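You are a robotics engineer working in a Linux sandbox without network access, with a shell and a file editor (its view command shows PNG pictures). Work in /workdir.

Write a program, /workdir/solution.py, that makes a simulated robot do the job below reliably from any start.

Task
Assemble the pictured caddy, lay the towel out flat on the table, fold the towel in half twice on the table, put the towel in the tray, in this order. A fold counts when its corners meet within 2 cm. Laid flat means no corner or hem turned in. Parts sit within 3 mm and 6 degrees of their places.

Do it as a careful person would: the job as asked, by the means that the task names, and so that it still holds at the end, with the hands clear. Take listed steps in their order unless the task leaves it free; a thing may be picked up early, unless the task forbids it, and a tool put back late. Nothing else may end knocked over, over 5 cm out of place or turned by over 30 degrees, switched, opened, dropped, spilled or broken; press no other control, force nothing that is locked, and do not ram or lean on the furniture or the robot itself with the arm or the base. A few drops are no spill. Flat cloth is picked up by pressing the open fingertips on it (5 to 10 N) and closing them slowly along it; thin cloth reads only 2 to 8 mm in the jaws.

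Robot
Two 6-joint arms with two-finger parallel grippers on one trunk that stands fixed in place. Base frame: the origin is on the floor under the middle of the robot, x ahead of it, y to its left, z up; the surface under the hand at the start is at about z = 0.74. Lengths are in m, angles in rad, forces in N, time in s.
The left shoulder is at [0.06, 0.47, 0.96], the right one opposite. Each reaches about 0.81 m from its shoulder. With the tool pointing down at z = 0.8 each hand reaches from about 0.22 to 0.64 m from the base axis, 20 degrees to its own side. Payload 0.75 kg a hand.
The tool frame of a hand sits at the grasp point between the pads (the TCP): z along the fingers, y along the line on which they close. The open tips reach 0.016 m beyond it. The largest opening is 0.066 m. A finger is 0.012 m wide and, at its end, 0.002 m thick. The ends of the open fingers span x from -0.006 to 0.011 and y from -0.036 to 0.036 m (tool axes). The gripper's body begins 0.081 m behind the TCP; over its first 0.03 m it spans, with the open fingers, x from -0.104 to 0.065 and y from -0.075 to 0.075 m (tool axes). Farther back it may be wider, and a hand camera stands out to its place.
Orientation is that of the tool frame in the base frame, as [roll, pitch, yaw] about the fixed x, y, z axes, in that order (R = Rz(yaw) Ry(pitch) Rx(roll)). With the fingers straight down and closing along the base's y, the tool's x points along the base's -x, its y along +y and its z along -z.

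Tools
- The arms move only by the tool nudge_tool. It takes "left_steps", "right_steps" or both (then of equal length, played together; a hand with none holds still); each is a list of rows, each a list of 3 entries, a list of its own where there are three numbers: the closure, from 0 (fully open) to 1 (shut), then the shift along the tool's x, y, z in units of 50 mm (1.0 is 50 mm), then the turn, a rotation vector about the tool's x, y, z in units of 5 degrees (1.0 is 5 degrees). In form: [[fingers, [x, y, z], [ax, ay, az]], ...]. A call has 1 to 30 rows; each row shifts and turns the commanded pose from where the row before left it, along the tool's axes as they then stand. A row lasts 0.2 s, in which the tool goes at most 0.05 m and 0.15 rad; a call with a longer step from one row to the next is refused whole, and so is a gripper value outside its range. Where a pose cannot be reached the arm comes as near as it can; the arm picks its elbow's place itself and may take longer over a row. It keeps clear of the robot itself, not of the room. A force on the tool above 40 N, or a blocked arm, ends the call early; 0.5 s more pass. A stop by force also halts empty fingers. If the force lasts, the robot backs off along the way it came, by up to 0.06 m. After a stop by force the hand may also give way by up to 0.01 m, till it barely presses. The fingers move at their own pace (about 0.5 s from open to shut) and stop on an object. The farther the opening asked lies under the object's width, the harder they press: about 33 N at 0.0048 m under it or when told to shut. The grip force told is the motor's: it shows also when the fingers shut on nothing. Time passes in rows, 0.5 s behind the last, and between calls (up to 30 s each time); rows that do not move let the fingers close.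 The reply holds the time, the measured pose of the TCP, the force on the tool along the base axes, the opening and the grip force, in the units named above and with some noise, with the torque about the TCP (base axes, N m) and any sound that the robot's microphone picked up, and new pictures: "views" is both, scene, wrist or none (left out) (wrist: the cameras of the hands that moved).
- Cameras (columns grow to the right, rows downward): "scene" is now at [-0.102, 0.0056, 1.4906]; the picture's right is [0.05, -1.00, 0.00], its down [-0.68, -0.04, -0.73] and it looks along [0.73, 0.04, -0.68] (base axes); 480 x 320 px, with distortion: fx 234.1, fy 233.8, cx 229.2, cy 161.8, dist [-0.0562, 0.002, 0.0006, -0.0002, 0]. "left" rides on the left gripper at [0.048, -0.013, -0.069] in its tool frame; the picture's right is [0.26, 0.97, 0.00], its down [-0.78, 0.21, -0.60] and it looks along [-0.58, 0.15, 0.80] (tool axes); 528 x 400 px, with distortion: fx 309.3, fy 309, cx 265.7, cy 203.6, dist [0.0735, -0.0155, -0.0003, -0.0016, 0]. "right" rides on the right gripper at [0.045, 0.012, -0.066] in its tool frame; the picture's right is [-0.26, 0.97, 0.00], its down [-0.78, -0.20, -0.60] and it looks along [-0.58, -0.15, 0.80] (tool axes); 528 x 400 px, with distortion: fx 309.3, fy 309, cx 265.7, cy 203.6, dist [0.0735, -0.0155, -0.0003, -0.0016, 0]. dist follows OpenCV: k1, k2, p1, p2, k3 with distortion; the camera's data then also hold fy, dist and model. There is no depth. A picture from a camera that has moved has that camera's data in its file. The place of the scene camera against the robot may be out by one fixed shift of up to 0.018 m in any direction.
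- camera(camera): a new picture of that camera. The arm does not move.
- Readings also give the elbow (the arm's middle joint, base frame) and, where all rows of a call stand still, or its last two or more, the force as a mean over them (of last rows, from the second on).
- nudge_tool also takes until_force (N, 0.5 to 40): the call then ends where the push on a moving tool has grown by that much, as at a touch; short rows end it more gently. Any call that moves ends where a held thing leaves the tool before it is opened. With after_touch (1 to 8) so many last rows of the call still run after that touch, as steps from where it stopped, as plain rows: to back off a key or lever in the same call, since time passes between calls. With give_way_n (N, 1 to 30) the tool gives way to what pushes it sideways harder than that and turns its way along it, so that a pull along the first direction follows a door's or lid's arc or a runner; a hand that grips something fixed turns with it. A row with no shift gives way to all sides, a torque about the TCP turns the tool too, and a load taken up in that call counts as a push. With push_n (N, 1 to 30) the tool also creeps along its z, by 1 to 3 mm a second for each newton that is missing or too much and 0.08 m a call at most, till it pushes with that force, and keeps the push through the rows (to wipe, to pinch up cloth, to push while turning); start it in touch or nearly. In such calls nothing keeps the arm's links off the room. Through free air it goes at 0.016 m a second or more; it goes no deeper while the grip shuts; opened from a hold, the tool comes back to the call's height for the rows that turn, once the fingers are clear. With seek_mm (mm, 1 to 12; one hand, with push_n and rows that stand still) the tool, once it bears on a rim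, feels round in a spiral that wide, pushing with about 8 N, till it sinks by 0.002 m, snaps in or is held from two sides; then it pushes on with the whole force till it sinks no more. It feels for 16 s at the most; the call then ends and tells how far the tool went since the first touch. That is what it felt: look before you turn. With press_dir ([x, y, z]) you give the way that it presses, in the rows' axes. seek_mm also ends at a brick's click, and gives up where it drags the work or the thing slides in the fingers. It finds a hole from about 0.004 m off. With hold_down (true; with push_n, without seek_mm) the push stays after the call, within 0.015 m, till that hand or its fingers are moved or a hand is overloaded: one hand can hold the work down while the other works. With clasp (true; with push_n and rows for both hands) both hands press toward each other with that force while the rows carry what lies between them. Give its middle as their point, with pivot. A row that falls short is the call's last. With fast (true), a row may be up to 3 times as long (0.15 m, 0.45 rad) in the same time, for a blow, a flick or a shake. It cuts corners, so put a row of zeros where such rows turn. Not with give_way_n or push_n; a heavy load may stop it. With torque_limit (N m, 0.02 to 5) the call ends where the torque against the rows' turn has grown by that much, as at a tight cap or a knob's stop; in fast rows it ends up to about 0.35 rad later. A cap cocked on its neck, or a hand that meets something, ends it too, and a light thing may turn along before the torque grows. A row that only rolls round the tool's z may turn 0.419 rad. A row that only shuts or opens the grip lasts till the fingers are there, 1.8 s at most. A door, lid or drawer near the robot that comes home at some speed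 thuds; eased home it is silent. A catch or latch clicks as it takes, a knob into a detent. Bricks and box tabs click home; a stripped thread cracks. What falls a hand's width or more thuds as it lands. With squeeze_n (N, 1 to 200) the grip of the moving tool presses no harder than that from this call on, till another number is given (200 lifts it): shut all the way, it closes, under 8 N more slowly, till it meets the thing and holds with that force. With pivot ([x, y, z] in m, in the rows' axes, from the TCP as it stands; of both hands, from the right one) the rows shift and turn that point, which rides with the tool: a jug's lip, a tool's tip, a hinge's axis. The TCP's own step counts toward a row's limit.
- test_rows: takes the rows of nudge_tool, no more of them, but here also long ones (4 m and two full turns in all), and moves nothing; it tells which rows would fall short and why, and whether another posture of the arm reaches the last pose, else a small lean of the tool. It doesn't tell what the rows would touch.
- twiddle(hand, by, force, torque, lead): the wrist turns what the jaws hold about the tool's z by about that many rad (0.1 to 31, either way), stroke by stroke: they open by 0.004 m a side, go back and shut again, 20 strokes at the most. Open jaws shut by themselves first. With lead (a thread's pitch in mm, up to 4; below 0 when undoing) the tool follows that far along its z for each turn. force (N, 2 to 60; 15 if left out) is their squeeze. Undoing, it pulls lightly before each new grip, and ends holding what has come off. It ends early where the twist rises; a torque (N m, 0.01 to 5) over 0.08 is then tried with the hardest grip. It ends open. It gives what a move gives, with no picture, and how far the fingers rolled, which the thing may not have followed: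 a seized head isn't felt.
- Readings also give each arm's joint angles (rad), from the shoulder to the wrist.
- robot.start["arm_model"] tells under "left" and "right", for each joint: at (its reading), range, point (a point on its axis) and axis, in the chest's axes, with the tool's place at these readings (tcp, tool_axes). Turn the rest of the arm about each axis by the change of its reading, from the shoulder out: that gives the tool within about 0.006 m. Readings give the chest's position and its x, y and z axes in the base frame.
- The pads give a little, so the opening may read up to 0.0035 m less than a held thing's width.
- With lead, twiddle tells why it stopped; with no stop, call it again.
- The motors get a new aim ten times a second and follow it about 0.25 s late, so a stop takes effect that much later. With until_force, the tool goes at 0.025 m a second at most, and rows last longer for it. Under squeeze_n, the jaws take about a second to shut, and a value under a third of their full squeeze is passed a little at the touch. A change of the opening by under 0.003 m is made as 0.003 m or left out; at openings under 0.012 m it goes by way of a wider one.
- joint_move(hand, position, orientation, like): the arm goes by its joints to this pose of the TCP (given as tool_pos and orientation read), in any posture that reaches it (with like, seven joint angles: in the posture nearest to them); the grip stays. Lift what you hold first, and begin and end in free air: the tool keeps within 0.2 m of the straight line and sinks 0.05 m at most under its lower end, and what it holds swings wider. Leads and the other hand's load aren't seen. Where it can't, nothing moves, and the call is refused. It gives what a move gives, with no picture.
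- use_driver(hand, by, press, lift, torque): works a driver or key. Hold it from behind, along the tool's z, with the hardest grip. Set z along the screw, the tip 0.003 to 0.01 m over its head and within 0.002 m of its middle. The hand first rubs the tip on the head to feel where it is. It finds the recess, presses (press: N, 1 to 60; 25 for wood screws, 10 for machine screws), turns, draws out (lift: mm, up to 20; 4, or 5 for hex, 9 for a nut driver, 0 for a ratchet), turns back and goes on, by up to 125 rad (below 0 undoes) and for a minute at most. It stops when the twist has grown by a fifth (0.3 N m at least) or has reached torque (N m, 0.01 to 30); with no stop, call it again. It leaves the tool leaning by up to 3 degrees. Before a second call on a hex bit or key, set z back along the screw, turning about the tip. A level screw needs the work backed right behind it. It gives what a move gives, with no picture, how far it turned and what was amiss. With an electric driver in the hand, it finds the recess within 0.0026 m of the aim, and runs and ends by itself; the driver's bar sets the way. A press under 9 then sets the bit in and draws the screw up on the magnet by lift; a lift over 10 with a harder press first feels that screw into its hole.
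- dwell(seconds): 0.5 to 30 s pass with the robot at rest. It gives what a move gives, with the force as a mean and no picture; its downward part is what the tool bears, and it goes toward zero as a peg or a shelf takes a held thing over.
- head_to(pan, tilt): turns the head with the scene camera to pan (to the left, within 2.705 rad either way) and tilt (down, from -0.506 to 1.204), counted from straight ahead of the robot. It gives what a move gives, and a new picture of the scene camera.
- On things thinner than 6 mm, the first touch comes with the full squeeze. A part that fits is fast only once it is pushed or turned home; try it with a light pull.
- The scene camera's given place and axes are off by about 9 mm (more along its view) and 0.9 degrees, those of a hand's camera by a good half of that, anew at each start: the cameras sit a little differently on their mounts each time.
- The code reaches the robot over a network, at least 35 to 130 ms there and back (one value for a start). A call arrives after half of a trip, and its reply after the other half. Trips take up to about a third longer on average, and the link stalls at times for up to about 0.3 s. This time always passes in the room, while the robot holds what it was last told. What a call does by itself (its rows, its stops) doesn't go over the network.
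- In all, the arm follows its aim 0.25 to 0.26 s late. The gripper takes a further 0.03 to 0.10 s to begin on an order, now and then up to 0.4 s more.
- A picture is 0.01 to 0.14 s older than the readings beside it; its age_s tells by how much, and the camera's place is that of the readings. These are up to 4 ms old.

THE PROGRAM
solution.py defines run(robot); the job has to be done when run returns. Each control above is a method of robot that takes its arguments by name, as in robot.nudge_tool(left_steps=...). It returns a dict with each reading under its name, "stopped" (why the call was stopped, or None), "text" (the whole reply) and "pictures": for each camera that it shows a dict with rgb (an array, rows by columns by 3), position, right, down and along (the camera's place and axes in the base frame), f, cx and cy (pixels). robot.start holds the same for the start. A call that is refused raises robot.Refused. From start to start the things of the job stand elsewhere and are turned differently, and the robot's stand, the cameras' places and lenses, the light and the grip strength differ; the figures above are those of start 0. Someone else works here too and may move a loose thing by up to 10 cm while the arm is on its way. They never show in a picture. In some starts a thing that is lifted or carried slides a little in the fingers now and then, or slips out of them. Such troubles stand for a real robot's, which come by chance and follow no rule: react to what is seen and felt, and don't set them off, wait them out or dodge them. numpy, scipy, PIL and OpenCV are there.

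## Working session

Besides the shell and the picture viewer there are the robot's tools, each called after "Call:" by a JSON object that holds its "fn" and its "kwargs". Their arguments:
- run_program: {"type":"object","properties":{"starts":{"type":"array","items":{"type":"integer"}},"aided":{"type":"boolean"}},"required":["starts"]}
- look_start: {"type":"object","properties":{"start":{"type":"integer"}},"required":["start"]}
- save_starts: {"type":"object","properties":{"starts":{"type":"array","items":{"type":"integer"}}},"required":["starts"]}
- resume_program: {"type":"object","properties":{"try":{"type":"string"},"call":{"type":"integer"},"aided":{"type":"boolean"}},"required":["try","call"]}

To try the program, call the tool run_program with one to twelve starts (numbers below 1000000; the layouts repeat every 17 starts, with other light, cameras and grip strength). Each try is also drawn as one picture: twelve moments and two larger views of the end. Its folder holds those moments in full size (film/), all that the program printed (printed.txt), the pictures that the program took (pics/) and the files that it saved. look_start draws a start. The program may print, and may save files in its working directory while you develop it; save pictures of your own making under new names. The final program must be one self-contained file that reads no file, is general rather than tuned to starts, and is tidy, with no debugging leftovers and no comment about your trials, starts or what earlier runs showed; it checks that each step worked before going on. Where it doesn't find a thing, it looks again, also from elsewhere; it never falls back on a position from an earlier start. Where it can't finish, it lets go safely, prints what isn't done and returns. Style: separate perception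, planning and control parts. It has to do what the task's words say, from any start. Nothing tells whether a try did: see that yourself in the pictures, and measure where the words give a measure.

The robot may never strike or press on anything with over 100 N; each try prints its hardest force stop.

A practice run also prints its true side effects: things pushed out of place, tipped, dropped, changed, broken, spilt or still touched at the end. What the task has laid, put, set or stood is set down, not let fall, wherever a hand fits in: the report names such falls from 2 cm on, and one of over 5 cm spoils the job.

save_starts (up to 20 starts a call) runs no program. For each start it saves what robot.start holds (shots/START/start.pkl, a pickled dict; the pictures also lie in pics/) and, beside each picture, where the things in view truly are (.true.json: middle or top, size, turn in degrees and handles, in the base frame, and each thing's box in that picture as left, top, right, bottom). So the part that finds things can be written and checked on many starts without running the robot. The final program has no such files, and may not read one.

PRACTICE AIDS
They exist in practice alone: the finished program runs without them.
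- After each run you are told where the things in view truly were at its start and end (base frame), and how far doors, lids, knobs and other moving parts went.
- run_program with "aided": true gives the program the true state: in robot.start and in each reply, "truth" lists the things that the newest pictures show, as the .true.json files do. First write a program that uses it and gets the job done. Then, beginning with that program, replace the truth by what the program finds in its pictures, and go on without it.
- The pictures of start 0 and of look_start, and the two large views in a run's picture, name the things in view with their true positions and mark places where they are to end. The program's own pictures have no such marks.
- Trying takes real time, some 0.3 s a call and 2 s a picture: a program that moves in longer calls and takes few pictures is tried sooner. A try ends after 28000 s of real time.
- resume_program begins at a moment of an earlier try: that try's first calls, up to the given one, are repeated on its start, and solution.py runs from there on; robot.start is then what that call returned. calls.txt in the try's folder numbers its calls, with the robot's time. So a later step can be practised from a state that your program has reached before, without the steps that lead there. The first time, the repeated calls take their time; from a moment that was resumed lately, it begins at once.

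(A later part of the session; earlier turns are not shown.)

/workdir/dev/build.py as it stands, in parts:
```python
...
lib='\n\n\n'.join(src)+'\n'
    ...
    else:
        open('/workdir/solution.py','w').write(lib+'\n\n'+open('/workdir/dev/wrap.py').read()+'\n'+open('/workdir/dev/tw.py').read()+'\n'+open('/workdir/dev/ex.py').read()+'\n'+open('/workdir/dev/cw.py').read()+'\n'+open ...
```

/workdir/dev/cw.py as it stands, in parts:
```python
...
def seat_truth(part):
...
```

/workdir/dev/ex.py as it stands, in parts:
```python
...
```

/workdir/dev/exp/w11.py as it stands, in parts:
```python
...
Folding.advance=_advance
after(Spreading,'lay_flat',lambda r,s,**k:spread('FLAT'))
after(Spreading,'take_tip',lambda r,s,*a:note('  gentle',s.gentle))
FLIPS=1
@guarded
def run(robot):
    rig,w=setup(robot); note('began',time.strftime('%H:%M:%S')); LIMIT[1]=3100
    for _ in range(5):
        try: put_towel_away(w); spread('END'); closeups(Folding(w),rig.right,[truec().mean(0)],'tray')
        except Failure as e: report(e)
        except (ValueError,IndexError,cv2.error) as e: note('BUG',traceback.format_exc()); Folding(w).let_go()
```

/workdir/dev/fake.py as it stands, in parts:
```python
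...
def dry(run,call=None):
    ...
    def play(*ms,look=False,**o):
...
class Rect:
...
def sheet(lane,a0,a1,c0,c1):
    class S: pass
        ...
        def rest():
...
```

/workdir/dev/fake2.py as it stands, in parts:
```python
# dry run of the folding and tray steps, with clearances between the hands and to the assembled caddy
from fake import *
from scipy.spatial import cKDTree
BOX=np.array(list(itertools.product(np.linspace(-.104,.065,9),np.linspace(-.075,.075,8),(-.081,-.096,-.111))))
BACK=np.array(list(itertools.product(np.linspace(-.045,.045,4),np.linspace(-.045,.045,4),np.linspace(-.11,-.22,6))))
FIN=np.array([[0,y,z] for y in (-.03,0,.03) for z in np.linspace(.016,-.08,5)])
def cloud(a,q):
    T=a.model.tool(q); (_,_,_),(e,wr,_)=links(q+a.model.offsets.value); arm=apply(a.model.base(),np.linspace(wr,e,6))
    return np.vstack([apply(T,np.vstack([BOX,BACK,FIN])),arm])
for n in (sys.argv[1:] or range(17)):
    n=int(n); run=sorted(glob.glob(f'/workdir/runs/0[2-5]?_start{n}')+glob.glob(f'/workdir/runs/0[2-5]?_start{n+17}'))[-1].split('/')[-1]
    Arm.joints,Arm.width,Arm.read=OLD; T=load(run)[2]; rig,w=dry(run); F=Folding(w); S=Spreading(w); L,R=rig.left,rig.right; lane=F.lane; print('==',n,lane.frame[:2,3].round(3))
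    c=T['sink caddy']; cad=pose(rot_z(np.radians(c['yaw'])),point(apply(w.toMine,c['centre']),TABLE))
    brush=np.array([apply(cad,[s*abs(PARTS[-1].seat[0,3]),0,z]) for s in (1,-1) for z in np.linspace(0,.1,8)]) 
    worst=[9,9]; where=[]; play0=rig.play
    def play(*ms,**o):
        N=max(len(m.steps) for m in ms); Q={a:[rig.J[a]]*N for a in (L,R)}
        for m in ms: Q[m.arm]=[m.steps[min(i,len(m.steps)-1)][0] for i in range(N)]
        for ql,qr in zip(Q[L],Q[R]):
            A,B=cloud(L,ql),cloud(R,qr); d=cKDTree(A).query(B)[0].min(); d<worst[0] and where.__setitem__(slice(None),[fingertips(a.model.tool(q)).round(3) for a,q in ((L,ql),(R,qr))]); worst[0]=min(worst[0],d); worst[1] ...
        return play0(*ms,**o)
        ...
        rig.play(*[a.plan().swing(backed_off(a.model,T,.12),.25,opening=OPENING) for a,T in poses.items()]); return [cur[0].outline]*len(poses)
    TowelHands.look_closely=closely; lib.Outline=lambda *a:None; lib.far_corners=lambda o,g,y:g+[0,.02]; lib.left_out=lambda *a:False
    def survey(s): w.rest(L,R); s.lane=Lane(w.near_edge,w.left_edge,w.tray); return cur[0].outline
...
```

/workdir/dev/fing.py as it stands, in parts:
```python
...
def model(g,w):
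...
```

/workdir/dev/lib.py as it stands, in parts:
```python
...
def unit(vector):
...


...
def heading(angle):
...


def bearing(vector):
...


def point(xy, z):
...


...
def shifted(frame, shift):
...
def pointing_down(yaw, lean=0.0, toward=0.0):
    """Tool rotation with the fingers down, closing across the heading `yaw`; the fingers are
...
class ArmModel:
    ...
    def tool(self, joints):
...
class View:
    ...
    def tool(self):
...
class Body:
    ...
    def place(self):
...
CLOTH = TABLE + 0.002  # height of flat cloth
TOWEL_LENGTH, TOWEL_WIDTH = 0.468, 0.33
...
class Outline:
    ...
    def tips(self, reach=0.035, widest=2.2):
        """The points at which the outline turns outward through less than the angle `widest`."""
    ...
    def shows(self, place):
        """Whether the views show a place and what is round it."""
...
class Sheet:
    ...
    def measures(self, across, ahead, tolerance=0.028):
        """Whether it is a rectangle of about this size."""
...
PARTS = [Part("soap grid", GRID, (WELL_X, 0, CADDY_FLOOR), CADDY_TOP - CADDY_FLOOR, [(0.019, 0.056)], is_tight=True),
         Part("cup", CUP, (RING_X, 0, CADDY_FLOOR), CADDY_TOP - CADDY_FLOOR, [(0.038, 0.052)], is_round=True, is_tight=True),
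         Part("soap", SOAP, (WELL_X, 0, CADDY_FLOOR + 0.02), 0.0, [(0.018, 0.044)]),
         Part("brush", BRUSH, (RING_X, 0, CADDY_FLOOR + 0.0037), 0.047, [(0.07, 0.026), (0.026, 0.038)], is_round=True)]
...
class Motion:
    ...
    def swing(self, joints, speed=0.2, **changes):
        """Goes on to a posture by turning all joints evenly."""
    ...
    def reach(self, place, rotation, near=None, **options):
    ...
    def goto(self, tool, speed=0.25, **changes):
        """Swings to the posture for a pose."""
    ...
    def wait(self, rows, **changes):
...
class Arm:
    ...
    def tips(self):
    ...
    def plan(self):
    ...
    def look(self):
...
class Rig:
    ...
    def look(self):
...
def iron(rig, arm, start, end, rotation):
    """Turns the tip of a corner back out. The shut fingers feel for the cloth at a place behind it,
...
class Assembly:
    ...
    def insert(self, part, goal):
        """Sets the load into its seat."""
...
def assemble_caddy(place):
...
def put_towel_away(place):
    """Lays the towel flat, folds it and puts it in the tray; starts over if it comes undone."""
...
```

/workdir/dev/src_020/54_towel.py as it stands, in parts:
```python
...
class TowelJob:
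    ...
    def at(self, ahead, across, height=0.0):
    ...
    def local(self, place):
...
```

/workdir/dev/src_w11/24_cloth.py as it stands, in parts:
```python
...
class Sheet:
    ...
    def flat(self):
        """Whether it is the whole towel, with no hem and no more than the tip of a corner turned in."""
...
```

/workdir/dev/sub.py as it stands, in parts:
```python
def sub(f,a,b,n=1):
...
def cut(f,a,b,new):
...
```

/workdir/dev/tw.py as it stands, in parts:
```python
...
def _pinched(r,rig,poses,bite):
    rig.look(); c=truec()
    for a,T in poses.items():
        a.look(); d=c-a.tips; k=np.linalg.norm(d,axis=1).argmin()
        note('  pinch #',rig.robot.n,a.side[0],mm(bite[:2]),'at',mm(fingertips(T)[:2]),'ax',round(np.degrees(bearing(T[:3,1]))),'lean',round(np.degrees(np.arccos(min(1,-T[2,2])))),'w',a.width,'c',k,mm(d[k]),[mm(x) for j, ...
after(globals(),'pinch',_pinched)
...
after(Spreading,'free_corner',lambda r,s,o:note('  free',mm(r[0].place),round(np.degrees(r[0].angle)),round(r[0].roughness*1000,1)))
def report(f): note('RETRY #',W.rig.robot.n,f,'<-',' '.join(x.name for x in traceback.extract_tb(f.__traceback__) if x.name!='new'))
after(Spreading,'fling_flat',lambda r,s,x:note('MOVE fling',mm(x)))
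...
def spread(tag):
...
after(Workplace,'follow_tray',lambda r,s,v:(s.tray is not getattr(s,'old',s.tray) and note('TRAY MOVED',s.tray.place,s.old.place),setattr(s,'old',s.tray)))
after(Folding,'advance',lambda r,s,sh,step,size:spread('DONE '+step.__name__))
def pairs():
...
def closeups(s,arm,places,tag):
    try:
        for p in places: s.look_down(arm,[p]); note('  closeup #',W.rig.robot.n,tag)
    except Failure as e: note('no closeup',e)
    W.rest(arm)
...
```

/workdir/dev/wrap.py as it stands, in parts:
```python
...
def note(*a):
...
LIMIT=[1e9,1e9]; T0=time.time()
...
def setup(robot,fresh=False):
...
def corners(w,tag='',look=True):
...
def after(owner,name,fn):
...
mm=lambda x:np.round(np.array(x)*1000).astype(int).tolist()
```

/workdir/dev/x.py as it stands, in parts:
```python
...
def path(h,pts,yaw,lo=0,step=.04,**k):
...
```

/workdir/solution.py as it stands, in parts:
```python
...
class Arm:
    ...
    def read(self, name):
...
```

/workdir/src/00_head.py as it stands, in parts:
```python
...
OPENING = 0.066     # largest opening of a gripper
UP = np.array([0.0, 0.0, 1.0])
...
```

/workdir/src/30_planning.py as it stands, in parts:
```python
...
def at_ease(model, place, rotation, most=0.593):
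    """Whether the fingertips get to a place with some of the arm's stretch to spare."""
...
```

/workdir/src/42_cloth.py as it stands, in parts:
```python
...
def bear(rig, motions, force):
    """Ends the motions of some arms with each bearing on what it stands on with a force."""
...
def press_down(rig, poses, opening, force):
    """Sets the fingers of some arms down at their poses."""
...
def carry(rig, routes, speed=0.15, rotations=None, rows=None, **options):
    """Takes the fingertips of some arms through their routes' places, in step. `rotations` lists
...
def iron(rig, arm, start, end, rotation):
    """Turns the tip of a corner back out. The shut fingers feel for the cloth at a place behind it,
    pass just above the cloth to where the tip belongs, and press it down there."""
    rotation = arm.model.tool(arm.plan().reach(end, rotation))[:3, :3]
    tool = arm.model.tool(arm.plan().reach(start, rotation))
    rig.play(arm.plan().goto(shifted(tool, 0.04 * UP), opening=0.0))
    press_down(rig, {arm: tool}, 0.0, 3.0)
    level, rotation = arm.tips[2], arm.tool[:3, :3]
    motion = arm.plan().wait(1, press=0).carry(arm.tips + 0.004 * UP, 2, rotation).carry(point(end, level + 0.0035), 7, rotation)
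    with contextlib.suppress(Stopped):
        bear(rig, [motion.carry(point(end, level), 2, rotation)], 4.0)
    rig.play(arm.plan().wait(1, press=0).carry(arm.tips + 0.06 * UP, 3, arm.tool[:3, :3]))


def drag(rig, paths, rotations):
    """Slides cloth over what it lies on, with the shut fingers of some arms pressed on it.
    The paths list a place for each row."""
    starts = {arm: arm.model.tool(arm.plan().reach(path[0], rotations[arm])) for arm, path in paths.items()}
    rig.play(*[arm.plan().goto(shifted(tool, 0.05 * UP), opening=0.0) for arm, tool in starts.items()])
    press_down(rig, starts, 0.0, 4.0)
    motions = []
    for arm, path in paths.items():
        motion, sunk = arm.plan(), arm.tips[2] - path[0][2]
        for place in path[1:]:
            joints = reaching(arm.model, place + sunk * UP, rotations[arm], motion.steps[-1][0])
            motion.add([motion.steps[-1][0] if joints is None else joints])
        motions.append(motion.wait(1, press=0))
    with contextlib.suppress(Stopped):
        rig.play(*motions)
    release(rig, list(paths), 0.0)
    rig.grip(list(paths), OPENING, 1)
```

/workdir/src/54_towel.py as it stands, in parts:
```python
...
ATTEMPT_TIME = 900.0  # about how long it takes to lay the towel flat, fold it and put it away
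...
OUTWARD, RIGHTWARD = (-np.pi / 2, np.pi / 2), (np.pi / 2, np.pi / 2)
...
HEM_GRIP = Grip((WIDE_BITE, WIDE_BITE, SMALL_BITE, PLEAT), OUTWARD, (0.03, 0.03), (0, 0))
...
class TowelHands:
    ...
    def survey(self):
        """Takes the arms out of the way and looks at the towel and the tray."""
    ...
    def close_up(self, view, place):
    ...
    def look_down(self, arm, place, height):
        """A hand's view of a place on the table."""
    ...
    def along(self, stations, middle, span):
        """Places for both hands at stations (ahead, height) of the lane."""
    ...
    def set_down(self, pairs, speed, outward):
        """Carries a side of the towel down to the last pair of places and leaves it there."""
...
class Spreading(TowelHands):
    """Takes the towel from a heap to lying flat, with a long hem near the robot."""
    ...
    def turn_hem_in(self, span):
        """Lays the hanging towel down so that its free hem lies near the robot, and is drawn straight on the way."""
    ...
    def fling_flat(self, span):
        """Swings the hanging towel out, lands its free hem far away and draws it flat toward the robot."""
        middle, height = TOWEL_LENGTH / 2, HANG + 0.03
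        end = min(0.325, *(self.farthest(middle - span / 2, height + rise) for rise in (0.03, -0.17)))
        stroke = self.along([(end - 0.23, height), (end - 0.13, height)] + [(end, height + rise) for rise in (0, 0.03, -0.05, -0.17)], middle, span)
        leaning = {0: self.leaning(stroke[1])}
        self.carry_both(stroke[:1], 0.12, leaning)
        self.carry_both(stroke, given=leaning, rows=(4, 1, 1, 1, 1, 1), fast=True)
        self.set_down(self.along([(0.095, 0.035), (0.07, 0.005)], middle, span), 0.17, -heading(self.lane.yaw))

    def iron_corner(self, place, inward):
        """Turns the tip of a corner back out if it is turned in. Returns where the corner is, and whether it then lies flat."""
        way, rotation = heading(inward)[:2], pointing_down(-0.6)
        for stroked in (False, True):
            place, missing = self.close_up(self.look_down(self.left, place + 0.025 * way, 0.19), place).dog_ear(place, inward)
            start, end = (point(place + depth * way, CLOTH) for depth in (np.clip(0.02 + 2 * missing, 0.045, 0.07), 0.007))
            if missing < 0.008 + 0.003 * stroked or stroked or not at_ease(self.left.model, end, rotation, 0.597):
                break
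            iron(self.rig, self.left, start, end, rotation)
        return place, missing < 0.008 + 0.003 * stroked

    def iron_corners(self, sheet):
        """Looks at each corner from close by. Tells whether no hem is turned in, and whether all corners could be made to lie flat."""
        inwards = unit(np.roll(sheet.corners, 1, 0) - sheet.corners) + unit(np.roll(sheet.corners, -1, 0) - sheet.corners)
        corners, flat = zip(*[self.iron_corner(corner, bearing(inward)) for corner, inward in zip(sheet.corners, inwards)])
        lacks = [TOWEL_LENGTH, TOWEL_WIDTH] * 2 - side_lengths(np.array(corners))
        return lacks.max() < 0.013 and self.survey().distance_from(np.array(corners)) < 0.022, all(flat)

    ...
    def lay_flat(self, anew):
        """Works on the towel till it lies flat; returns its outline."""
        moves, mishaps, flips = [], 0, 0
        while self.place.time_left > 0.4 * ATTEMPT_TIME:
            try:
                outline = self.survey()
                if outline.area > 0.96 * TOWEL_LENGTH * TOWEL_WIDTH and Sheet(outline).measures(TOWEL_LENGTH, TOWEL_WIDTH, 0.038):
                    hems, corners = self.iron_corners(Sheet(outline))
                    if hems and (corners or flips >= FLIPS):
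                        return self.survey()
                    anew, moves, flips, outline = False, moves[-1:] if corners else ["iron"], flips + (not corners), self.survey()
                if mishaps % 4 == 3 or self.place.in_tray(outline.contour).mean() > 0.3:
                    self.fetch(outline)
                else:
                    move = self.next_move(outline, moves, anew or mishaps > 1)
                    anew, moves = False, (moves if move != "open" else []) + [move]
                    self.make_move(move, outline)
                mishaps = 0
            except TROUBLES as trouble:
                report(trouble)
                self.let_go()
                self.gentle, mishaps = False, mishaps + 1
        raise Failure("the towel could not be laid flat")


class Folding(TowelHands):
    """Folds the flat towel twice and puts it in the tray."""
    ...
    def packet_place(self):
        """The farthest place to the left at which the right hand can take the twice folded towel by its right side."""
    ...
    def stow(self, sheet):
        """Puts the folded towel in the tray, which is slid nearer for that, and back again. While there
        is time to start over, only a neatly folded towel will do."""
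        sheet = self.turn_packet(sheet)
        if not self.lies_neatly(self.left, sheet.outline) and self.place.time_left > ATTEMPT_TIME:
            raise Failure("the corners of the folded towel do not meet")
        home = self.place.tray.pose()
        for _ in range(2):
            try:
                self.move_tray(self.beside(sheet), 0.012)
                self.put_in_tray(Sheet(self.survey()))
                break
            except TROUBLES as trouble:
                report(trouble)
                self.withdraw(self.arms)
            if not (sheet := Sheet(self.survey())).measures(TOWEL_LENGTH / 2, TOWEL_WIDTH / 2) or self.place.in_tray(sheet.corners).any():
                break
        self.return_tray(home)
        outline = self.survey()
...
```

```bash
cd /workdir && python3 - <<'E'
import sys; sys.path.insert(0,'dev')
from sub import *
T='src/54_towel.py'
sub(T,'''                    if hems and (corners or flips >= FLIPS):
                        return self.survey()
                    anew, moves, flips, outline = False, moves[-1:] if corners else ["iron"], flips + (not corners), self.survey()
''','''                    outline, flips = self.survey(), flips + 1
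                    if hems and (corners or flips > FLIPS) or self.place.time_left < ATTEMPT_TIME:
                        return outline
                    anew, moves = flips % 8 == 0, moves[-2:] if corners else ["iron"]
''')
sub(T,".measures(TOWEL_LENGTH / 2, TOWEL_WIDTH / 2) or",".measures(TOWEL_WIDTH / 2, TOWEL_LENGTH / 2) or")
sub('dev/tw.py',"lambda r,s,sh,step,size:spread","lambda r,s,sh,step,*size:spread")
sub('dev/tw.py',"for p in places: s.look_down(arm,[p]);","for p in places: s.look_down(arm,p,.19);")
sub('dev/tw.py',"note('  pinch #',rig.robot.n,a.side[0],mm(bite[:2]),","note('  pinch #',rig.robot.n,a.side[0],mm(bite[:2]),'F',bite.force,")
sub('dev/tw.py',"def report(f): note('RETRY #',W.rig.robot.n,f,","def report(f): note('RETRY #' if isinstance(f,Failure) else 'BUG #',W.rig.robot.n,repr(f),")
open('dev/tw.py','a').write('''after(globals(),'checked_extent',lambda r,v,m:spread('EXTENT %s'%mm(r)))
after(Spreading,'iron_corners',lambda r,s,sh:spread('CHECK %s'%(r,)))
after(Spreading,'next_move',lambda r,s,o,m,a:note('NEXT',r,m))
''')
sub('dev/fake.py',"    area=.1\n","    area=.1\n    def shows(s,p): return True\n")
open('dev/exp/w12.py','w').write('''after(Spreading,'lay_flat',lambda r,s,**k:spread('FLAT'))
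_stow=Folding.stow
@guarded
def run(robot):
    rig,w=setup(robot); note('began',time.strftime('%H:%M:%S')); LIMIT[1]=3200
    global FLIPS
    FLIPS=2 if w.number in (1,2,4,6,15) else 0
    if w.number in (14,20,21):
        try: assemble_caddy(w)
        except Failure as e: report(e)
        rig.look(); note('CADDY END t',round(rig.reading['t']),*[p.name+' '+seat_truth(p) for p in PARTS])
    for _ in range(5):
        try: put_towel_away(w); spread('END')
        except Failure as e: report(e)
''')
open('dev/fake3.py','w').write('''from fake import *
for n in (sys.argv[1:] or range(17)):
    n=int(n); run=sorted(glob.glob(f'/workdir/runs/0[2-5]?_start{n}')+glob.glob(f'/workdir/runs/0[2-5]?_start{n+17}'))[-1].split('/')[-1]
    rig,w=dry(run); F=Folding(w); S=Spreading(w); L,R=rig.left,rig.right; lane=F.lane; print('==',n,lane.frame[:2,3].round(3))
    def step(name,f):
        t=rig.time
        try: r=f(); print('  ',name,round(rig.time-t),end=';')
        except Failure as e: print('  ',name,'FAIL',e)
    step('viewR',lambda:F.look_down(R,w.tray.place,.42)); w.rest(R)
    step('viewL',lambda:F.look_down(L,F.packet_place(),.42)); w.rest(L)
    s=sheet(lane,.055,.385,0,.468); inw=unit(np.roll(s.corners,1,0)-s.corners)+unit(np.roll(s.corners,-1,0)-s.corners)
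    for c,i in zip(s.corners,inw):
        i=unit(i); S.look_down(L,c+.025*i,.19); e=point(c+.007*i,CLOTH)
        print(' ease',at_ease(L.model,e,pointing_down(-.6),.597),end='')
        step('iron',lambda:iron(rig,L,point(c+.06*i,CLOTH),e,pointing_down(-.6))); print(round(np.degrees(np.arccos(-L.tool[2,2]))),end='')
    w.rest(L,R); S.grip=HEM_GRIP
    for a,p,f in zip((L,R),S.along([(.12,.35)],.234,.41)[0],OUTWARD): rig.play(a.plan().swing(a.plan().reach(p,pointing_down(lane.yaw+f)),opening=0))
    step('turn',lambda:S.turn_hem_in(.41)); print()
''')
E
python3 dev/build.py; (sh dev/r.sh fake3 0 1 2 3 4 5 6 7 8 > /tmp/f3a.txt 2>&1 ; sh dev/r.sh fake2 3 15 >> /tmp/f3a.txt 2>&1) & (sh dev/r.sh fake3 9 10 11 12 13 14 15 16 > /tmp/f3b.txt 2>&1; F1=1 sh dev/r.sh fake2 16 >> /tmp/f3b.txt 2>&1); wait; cat /tmp/f3a.txt /tmp/f3b.txt | cut -c1-260
```

```text
/workdir/dev/fake3.py:15: RuntimeWarning: invalid value encountered in arccos
  step('iron',lambda:iron(rig,L,point(c+.06*i,CLOTH),e,pointing_down(-.6))); print(round(np.degrees(np.arccos(-L.tool[2,2]))),end='')
== 0 [ 0.241 -0.024]
   viewR 3;   viewL 3; ease True   iron 11;0 ease True   iron 12;Traceback (most recent call last):
  File "/workdir/dev/fake3.py", line 15, in <module>
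    step('iron',lambda:iron(rig,L,point(c+.06*i,CLOTH),e,pointing_down(-.6))); print(round(np.degrees(np.arccos(-L.tool[2,2]))),end='')
                                                                                     ~~~~~^^^^^^^^^^^^^^^^^^^^^^^^^^^^^^^^^^^^^
ValueError: cannot convert float NaN to integer
== 3 [0.247 0.1  ]
   turn ok 21 clear [0.11  0.268]  
   fold2 ok 26 clear [0.02  0.223]  [([0.495, 0.247], 0), ([0.481, 0.125], 46)]
   packet ok 41 clear [0.011 0.263] [array([0.306, 0.213, 0.761]), array([0.422, 0.104, 0.761])] 
    packet [0.409 0.231] 0.26 tray [ 0.471 -0.082] [ 0.409 -0.009]
   trayL ok 14 clear [0.584 0.159]  
   tray ok 22 clear [0.057 0.203]  [([0.508, -0.035], 26), ([0.326, -0.083], 32)]
     in tray [array([ 0.089, -0.05 ,  0.076]), array([-0.099, -0.05 ,  0.076])]
   trayR ok 14 clear [0.583 0.159]  
== 15 [ 0.242 -0.117]
   turn ok 20 clear [0.079 0.277]  
   fold2 ok 26 clear [0.023 0.264]  [([0.509, 0.189], 0), ([0.509, 0.067], 47)]
   packet ok 40 clear [0.011 0.28 ] [array([0.334, 0.156, 0.754]), array([0.45 , 0.046, 0.754])] 
    packet [0.408 0.224] 0.26 tray [ 0.501 -0.298] [ 0.408 -0.016]
   trayL ok 16 clear [0.586 0.176]  
   tray ok 22 clear [0.053 0.281]  [([0.506, -0.043], 28), ([0.327, -0.089], 32)]
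     in tray [array([ 0.087, -0.05 ,  0.076]), array([-0.097, -0.05 ,  0.076])]
   trayR ok 16 clear [0.577 0.14 ]  
/workdir/dev/fake3.py:15: RuntimeWarning: invalid value encountered in arccos
  step('iron',lambda:iron(rig,L,point(c+.06*i,CLOTH),e,pointing_down(-.6))); print(round(np.degrees(np.arccos(-L.tool[2,2]))),end='')
== 9 [0.246 0.038]
   viewR 4;   viewL 3; ease True   iron 12;0 ease True   iron 12;0 ease True   iron 14;37 ease True   iron 13;0   turn 8;
== 10 [0.296 0.02 ]
   viewR 4;   viewL 3; ease True   iron 11;0 ease True   iron 12;0 ease False   iron FAIL the left arm cannot reach [0.68 0.02 0.74]
36 ease True   iron 14;11   turn 8;
== 11 [ 0.255 -0.018]
   viewR 3;   viewL 3; ease True   iron 11;0 ease True   iron 12;Traceback (most recent call last):
  File "/workdir/dev/fake3.py", line 15, in <module>
    step('iron',lambda:iron(rig,L,point(c+.06*i,CLOTH),e,pointing_down(-.6))); print(round(np.degrees(np.arccos(-L.tool[2,2]))),end='')
                                                                                     ~~~~~^^^^^^^^^^^^^^^^^^^^^^^^^^^^^^^^^^^^^
ValueError: cannot convert float NaN to integer
== 16 [ 0.295 -0.071]
   fold1 ok 27 clear [0.22  0.226]  
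   turn ok 36 clear [0.056 0.269]  
   fold2 FAIL the towel's far side did not come within reach
   packet ok 40 clear [0.01  0.255] [array([0.254, 0.166, 0.769]), array([0.371, 0.056, 0.769])] 
    packet [0.441 0.219] 0.25 tray [ 0.497 -0.27 ] [ 0.441 -0.021]
   trayL ok 15 clear [0.602 0.076]  
   tray ok 21 clear [0.038 0.244]  [([0.539, -0.047], 36), ([0.357, -0.094], 32)]
     in tray [array([ 0.089, -0.05 ,  0.076]), array([-0.099, -0.05 ,  0.076])]
   trayR ok 15 clear [0.592 0.045]  
```

```bash
cd /workdir && python3 - <<'E'
import sys; sys.path.insert(0,'dev')
from sub import *
T='src/54_towel.py'
cut(T,'    def iron_corner(self','    def iron_corners(','''    def iron_corner(self, place, inward):
        """Turns the tip of a corner back out if it is turned in. Returns where the corner is, and whether it then lies flat."""
        way = heading(inward)[:2]
        for stroked in (False, True):
            place, missing = self.close_up(self.look_down(self.left, place + 0.025 * way, 0.19), place).dog_ear(place, inward)
            start, end = (point(place + depth * way, CLOTH) for depth in (np.clip(0.02 + 2 * missing, 0.045, 0.07), 0.007))
            rotations = {arm: pointing_down(bearing(end - arm.model.shoulder[:3, 3])) for arm in self.arms}
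            arm = next((arm for arm in self.arms if at_ease(arm.model, end, rotations[arm], 0.597)), None)
            if stroked or missing < 0.008 or arm is None:
                return place, missing < 0.008 + 0.003 * stroked
            if arm is self.right:
                self.place.rest(self.left)
            iron(self.rig, arm, start, end, rotations[arm])
            self.place.rest(self.right, opening=OPENING)

''')
sub(T,'''        self.set_down(self.along([(0.095, 0.035), (0.07, 0.005)], middle, span), 0.17, -heading(self.lane.yaw))
''','''        near = np.clip(0.315 - self.lane.frame[0, 3], 0.05, 0.07)
        self.set_down(self.along([(near + 0.025, 0.035), (near, 0.005)], middle, span), 0.17, -heading(self.lane.yaw))
''')
sub('dev/fake2.py',"lib.far_corners=lambda o,g,y:g+[0,.02]","lib.far_corners=lambda o,g,y:(print('    far',g.round(3).tolist()),g+[0,F.lane.at(0,F.lane.local(cur[0].corners[1])[1])[1]+.012-g[1,1]])[1]")
cut('dev/fake3.py',"    s=sheet(lane,.055","    w.rest(L,R); S.grip",'''    a0=np.clip(0.315 - lane.frame[0, 3], 0.05, 0.07)-.015
    s=sheet(lane,a0,a0+.33,0,.468); inw=unit(np.roll(s.corners,1,0)-s.corners)+unit(np.roll(s.corners,-1,0)-s.corners)
    class O:
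        def dog_ear(s,p,i): return p,.015
    S.close_up=lambda v,p:O(); i0=lib.iron
    lib.iron=lambda rig,a,*x:(print(a.side,end=''),i0(rig,a,*x))
    for c,i in zip(s.corners,inw): step('iron',lambda:S.iron_corner(c,bearing(i)))
    lib.iron=i0
''')
E
python3 dev/build.py; (sh dev/r.sh fake3 0 1 2 3 4 5 6 7 8 > /tmp/f3a.txt 2>&1 ; sh dev/r.sh fake2 1 10 >> /tmp/f3a.txt 2>&1) & (sh dev/r.sh fake3 9 10 11 12 13 14 15 16 > /tmp/f3b.txt 2>&1; sh dev/r.sh fake2 16 14 >> /tmp/f3b.txt 2>&1); wait; cat /tmp/f3a.txt /tmp/f3b.txt | grep -vE 'tray|packet' | cut -c1-260
```

```text
== 0 [ 0.241 -0.024]
   viewR 3;   viewL 3;left   iron 15;left   iron 19;right   iron 32;left   iron 19;   turn 8;
== 1 [0.294 0.035]
   viewR 4;   viewL 3;left   iron 15;left   iron 18;left   iron FAIL the left arm cannot reach [0.62 0.07 0.74]
left   iron 20;   turn 8;
== 2 [ 0.243 -0.019]
   viewR 3;   viewL 3;left   iron 15;left   iron 19;   iron 5;left   iron 19;   turn 8;
== 3 [0.247 0.1  ]
   viewR 4;   viewL 3;left   iron 15;left   iron 17;left   iron 25;left   iron 19;   turn 8;
== 4 [0.245 0.084]
   viewR 4;   viewL 3;left   iron 15;left   iron 17;left   iron 25;left   iron 19;   turn 8;
== 5 [ 0.296 -0.066]
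   viewR 3;   viewL 3;left   iron 15;left   iron 20;right   iron 31;left   iron 20;   turn 8;
== 6 [ 0.243 -0.021]
   viewR 3;   viewL 3;left   iron 15;left   iron 19;right   iron 32;left   iron 19;   turn 8;
== 7 [ 0.294 -0.024]
   viewR 3;   viewL 3;left   iron 15;left   iron 19;   iron 5;left   iron 20;   turn 8;
== 8 [0.251 0.034]
   viewR 4;   viewL 3;left   iron 15;left   iron 18;left   iron 26;left   iron 20;   turn 8;
== 1 [0.294 0.035]
   turn ok 37 clear [0.058 0.263]  
    far [[0.555, 0.198], [0.554, 0.033]]
   fold2 ok 26 clear [0.023 0.204]  [([0.554, 0.196], 0), ([0.538, 0.074], 46)]
== 10 [0.296 0.02 ]
   turn ok 37 clear [0.063 0.284]  
    far [[0.557, 0.203], [0.556, 0.038]]
   fold2 ok 26 clear [0.023 0.227]  [([0.556, 0.202], 0), ([0.548, 0.08], 47)]
== 9 [0.246 0.038]
   viewR 4;   viewL 3;left   iron 16;left   iron 18;left   iron 26;left   iron 19;   turn 8;
== 10 [0.296 0.02 ]
   viewR 4;   viewL 3;left   iron 15;left   iron 18;   iron 5;left   iron 20;   turn 8;
== 11 [ 0.255 -0.018]
   viewR 3;   viewL 3;left   iron 15;left   iron 19;   iron 5;left   iron 19;   turn 8;
== 12 [0.242 0.033]
   viewR 4;   viewL 3;left   iron 16;left   iron 18;left   iron 26;left   iron 19;   turn 8;
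== 13 [ 0.243 -0.017]
   viewR 3;   viewL 3;left   iron 15;left   iron 19;right   iron 32;left   iron 19;   turn 8;
== 14 [0.292 0.02 ]
   viewR 4;   viewL 3;left   iron 16;left   iron 18;   iron 5;left   iron 20;   turn 8;
== 15 [ 0.242 -0.117]
   viewR 3;   viewL 3;left   iron 16;left   iron 22;right   iron 29;left   iron 20;   turn 8;
== 16 [ 0.295 -0.071]
   viewR 3;   viewL 3;left   iron 15;left   iron 20;right   iron 31;left   iron 20;   turn 8;
== 16 [ 0.295 -0.071]
   turn ok 36 clear [0.056 0.269]  
    far [[0.565, 0.193], [0.564, 0.028]]
   fold2 ok 26 clear [0.023 0.228]  [([0.564, 0.191], 0), ([0.548, 0.069], 49)]
== 14 [0.292 0.02 ]
   turn ok 37 clear [0.067 0.244]  
    far [[0.556, 0.186], [0.557, 0.021]]
   fold2 ok 26 clear [0.023 0.155]  [([0.556, 0.181], 0), ([0.549, 0.059], 46)]
```

```bash
cd /workdir && python3 - <<'E'
import sys; sys.path.insert(0,'dev')
from sub import *
T='src/54_towel.py'
cut(T,'    def iron_corner(self','    def iron_corners(','''    def iron_corner(self, place, inward):
        """Turns the tip of a corner back out if it is turned in. Returns where the corner is, and whether it then lies flat."""
        way, rotations = heading(inward)[:2], {arm: pointing_down(bearing(place - arm.model.shoulder[:2, 3])) for arm in self.arms}
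        for stroked in (False, True):
            place, missing = self.close_up(self.look_down(self.left, place + 0.025 * way, 0.19), place).dog_ear(place, inward)
            ends = (point(place + depth * way, CLOTH) for depth in (0.007, 0.014, 0.021))
            arm, end = next(((arm, end) for end in ends for arm in self.arms if at_ease(arm.model, end, rotations[arm], 0.597)), (None, None))
            if stroked or missing < 0.008 or arm is None:
                return place, missing < 0.008 + 0.003 * stroked
            if arm is self.right:
                self.place.rest(self.left)
            iron(self.rig, arm, point(place + np.clip(0.02 + 2 * missing, 0.045, 0.07) * way, CLOTH), end, rotations[arm])
            self.place.rest(self.right, opening=OPENING)

''')
cut('src/42_cloth.py','    rotation = arm.model.tool(arm.plan().reach(end, rotation))','def drag(','''    tool = arm.model.tool(arm.plan().reach(start, rotation))
    rig.play(arm.plan().goto(shifted(tool, 0.04 * UP), opening=0.0))
    press_down(rig, {arm: tool}, 0.0, 3.0)
    level = arm.tips[2]
    motion = arm.plan().wait(1, press=0).carry(arm.tips + 0.004 * UP, 2, rotation).carry(point(end, level + 0.0035), 7, rotation)
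    with contextlib.suppress(Stopped):
        bear(rig, [motion.carry(point(end, level), 2, rotation)], 4.0)
    rig.play(arm.plan().wait(1, press=0).carry(point(end, level + 0.06), 3, rotation))


''')
sub('dev/fake3.py',"(print(a.side,end=''),i0(rig,a,*x))","(print(a.side,end=''),i0(rig,a,*x),print(round(np.degrees(np.arccos(min(1,-a.tool[2,2])))),end=''))")
E
python3 dev/build.py; (sh dev/r.sh fake3 0 1 2 5 7 > /tmp/f3a.txt 2>&1 ) & (sh dev/r.sh fake3 10 11 14 15 16 > /tmp/f3b.txt 2>&1); wait; cat /tmp/f3a.txt /tmp/f3b.txt | grep -vE 'tray|packet' | cut -c1-260
```

```text
== 0 [ 0.241 -0.024]
   viewR 3;   viewL 3;left0   iron 15;left0   iron 19;right40   iron 32;left0   iron 19;   turn 8;
== 1 [0.294 0.035]
   viewR 4;   viewL 3;left0   iron 15;left0   iron 18;left47   iron 25;left6   iron 20;   turn 8;
== 2 [ 0.243 -0.019]
   viewR 3;   viewL 3;left0   iron 15;left0   iron 19;left46   iron 25;left0   iron 19;   turn 8;
== 5 [ 0.296 -0.066]
   viewR 3;   viewL 3;left0   iron 15;left6   iron 20;right42   iron 31;left5   iron 20;   turn 8;
== 7 [ 0.294 -0.024]
   viewR 3;   viewL 3;left0   iron 15;left0   iron 19;   iron 5;left5   iron 20;   turn 8;
== 10 [0.296 0.02 ]
   viewR 4;   viewL 3;left0   iron 15;left0   iron 18;left44   iron 25;left6   iron 20;   turn 8;
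== 11 [ 0.255 -0.018]
   viewR 3;   viewL 3;left0   iron 16;left0   iron 19;left46   iron 25;left0   iron 19;   turn 8;
== 14 [0.292 0.02 ]
   viewR 4;   viewL 3;left0   iron 16;left0   iron 19;left46   iron 25;left3   iron 20;   turn 8;
== 15 [ 0.242 -0.117]
   viewR 3;   viewL 3;left0   iron 16;left15   iron 22;right25   iron 29;left0   iron 20;   turn 8;
== 16 [ 0.295 -0.071]
   viewR 3;   viewL 3;left0   iron 15;left7   iron 20;right40   iron 31;left6   iron 20;   turn 8;
```

```bash
cd /workdir && cat dev/exp/w12.py
```

```text
after(Spreading,'lay_flat',lambda r,s,**k:spread('FLAT'))
_stow=Folding.stow
@guarded
def run(robot):
    rig,w=setup(robot); note('began',time.strftime('%H:%M:%S')); LIMIT[1]=3200
    global FLIPS
    FLIPS=2 if w.number in (1,2,4,6,15) else 0
    if w.number in (14,20,21):
        try: assemble_caddy(w)
        except Failure as e: report(e)
        rig.look(); note('CADDY END t',round(rig.reading['t']),*[p.name+' '+seat_truth(p) for p in PARTS])
    for _ in range(5):
        try: put_towel_away(w); spread('END')
        except Failure as e: report(e)
```

```bash
cd /workdir && sed -i 's/LIMIT\[1\]=3200/LIMIT[1]=3000/' dev/exp/w12.py && python3 dev/build.py w12 && python3 -c "import ast;ast.parse(open('solution.py').read());print('ok')"
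```

```text
ok
```

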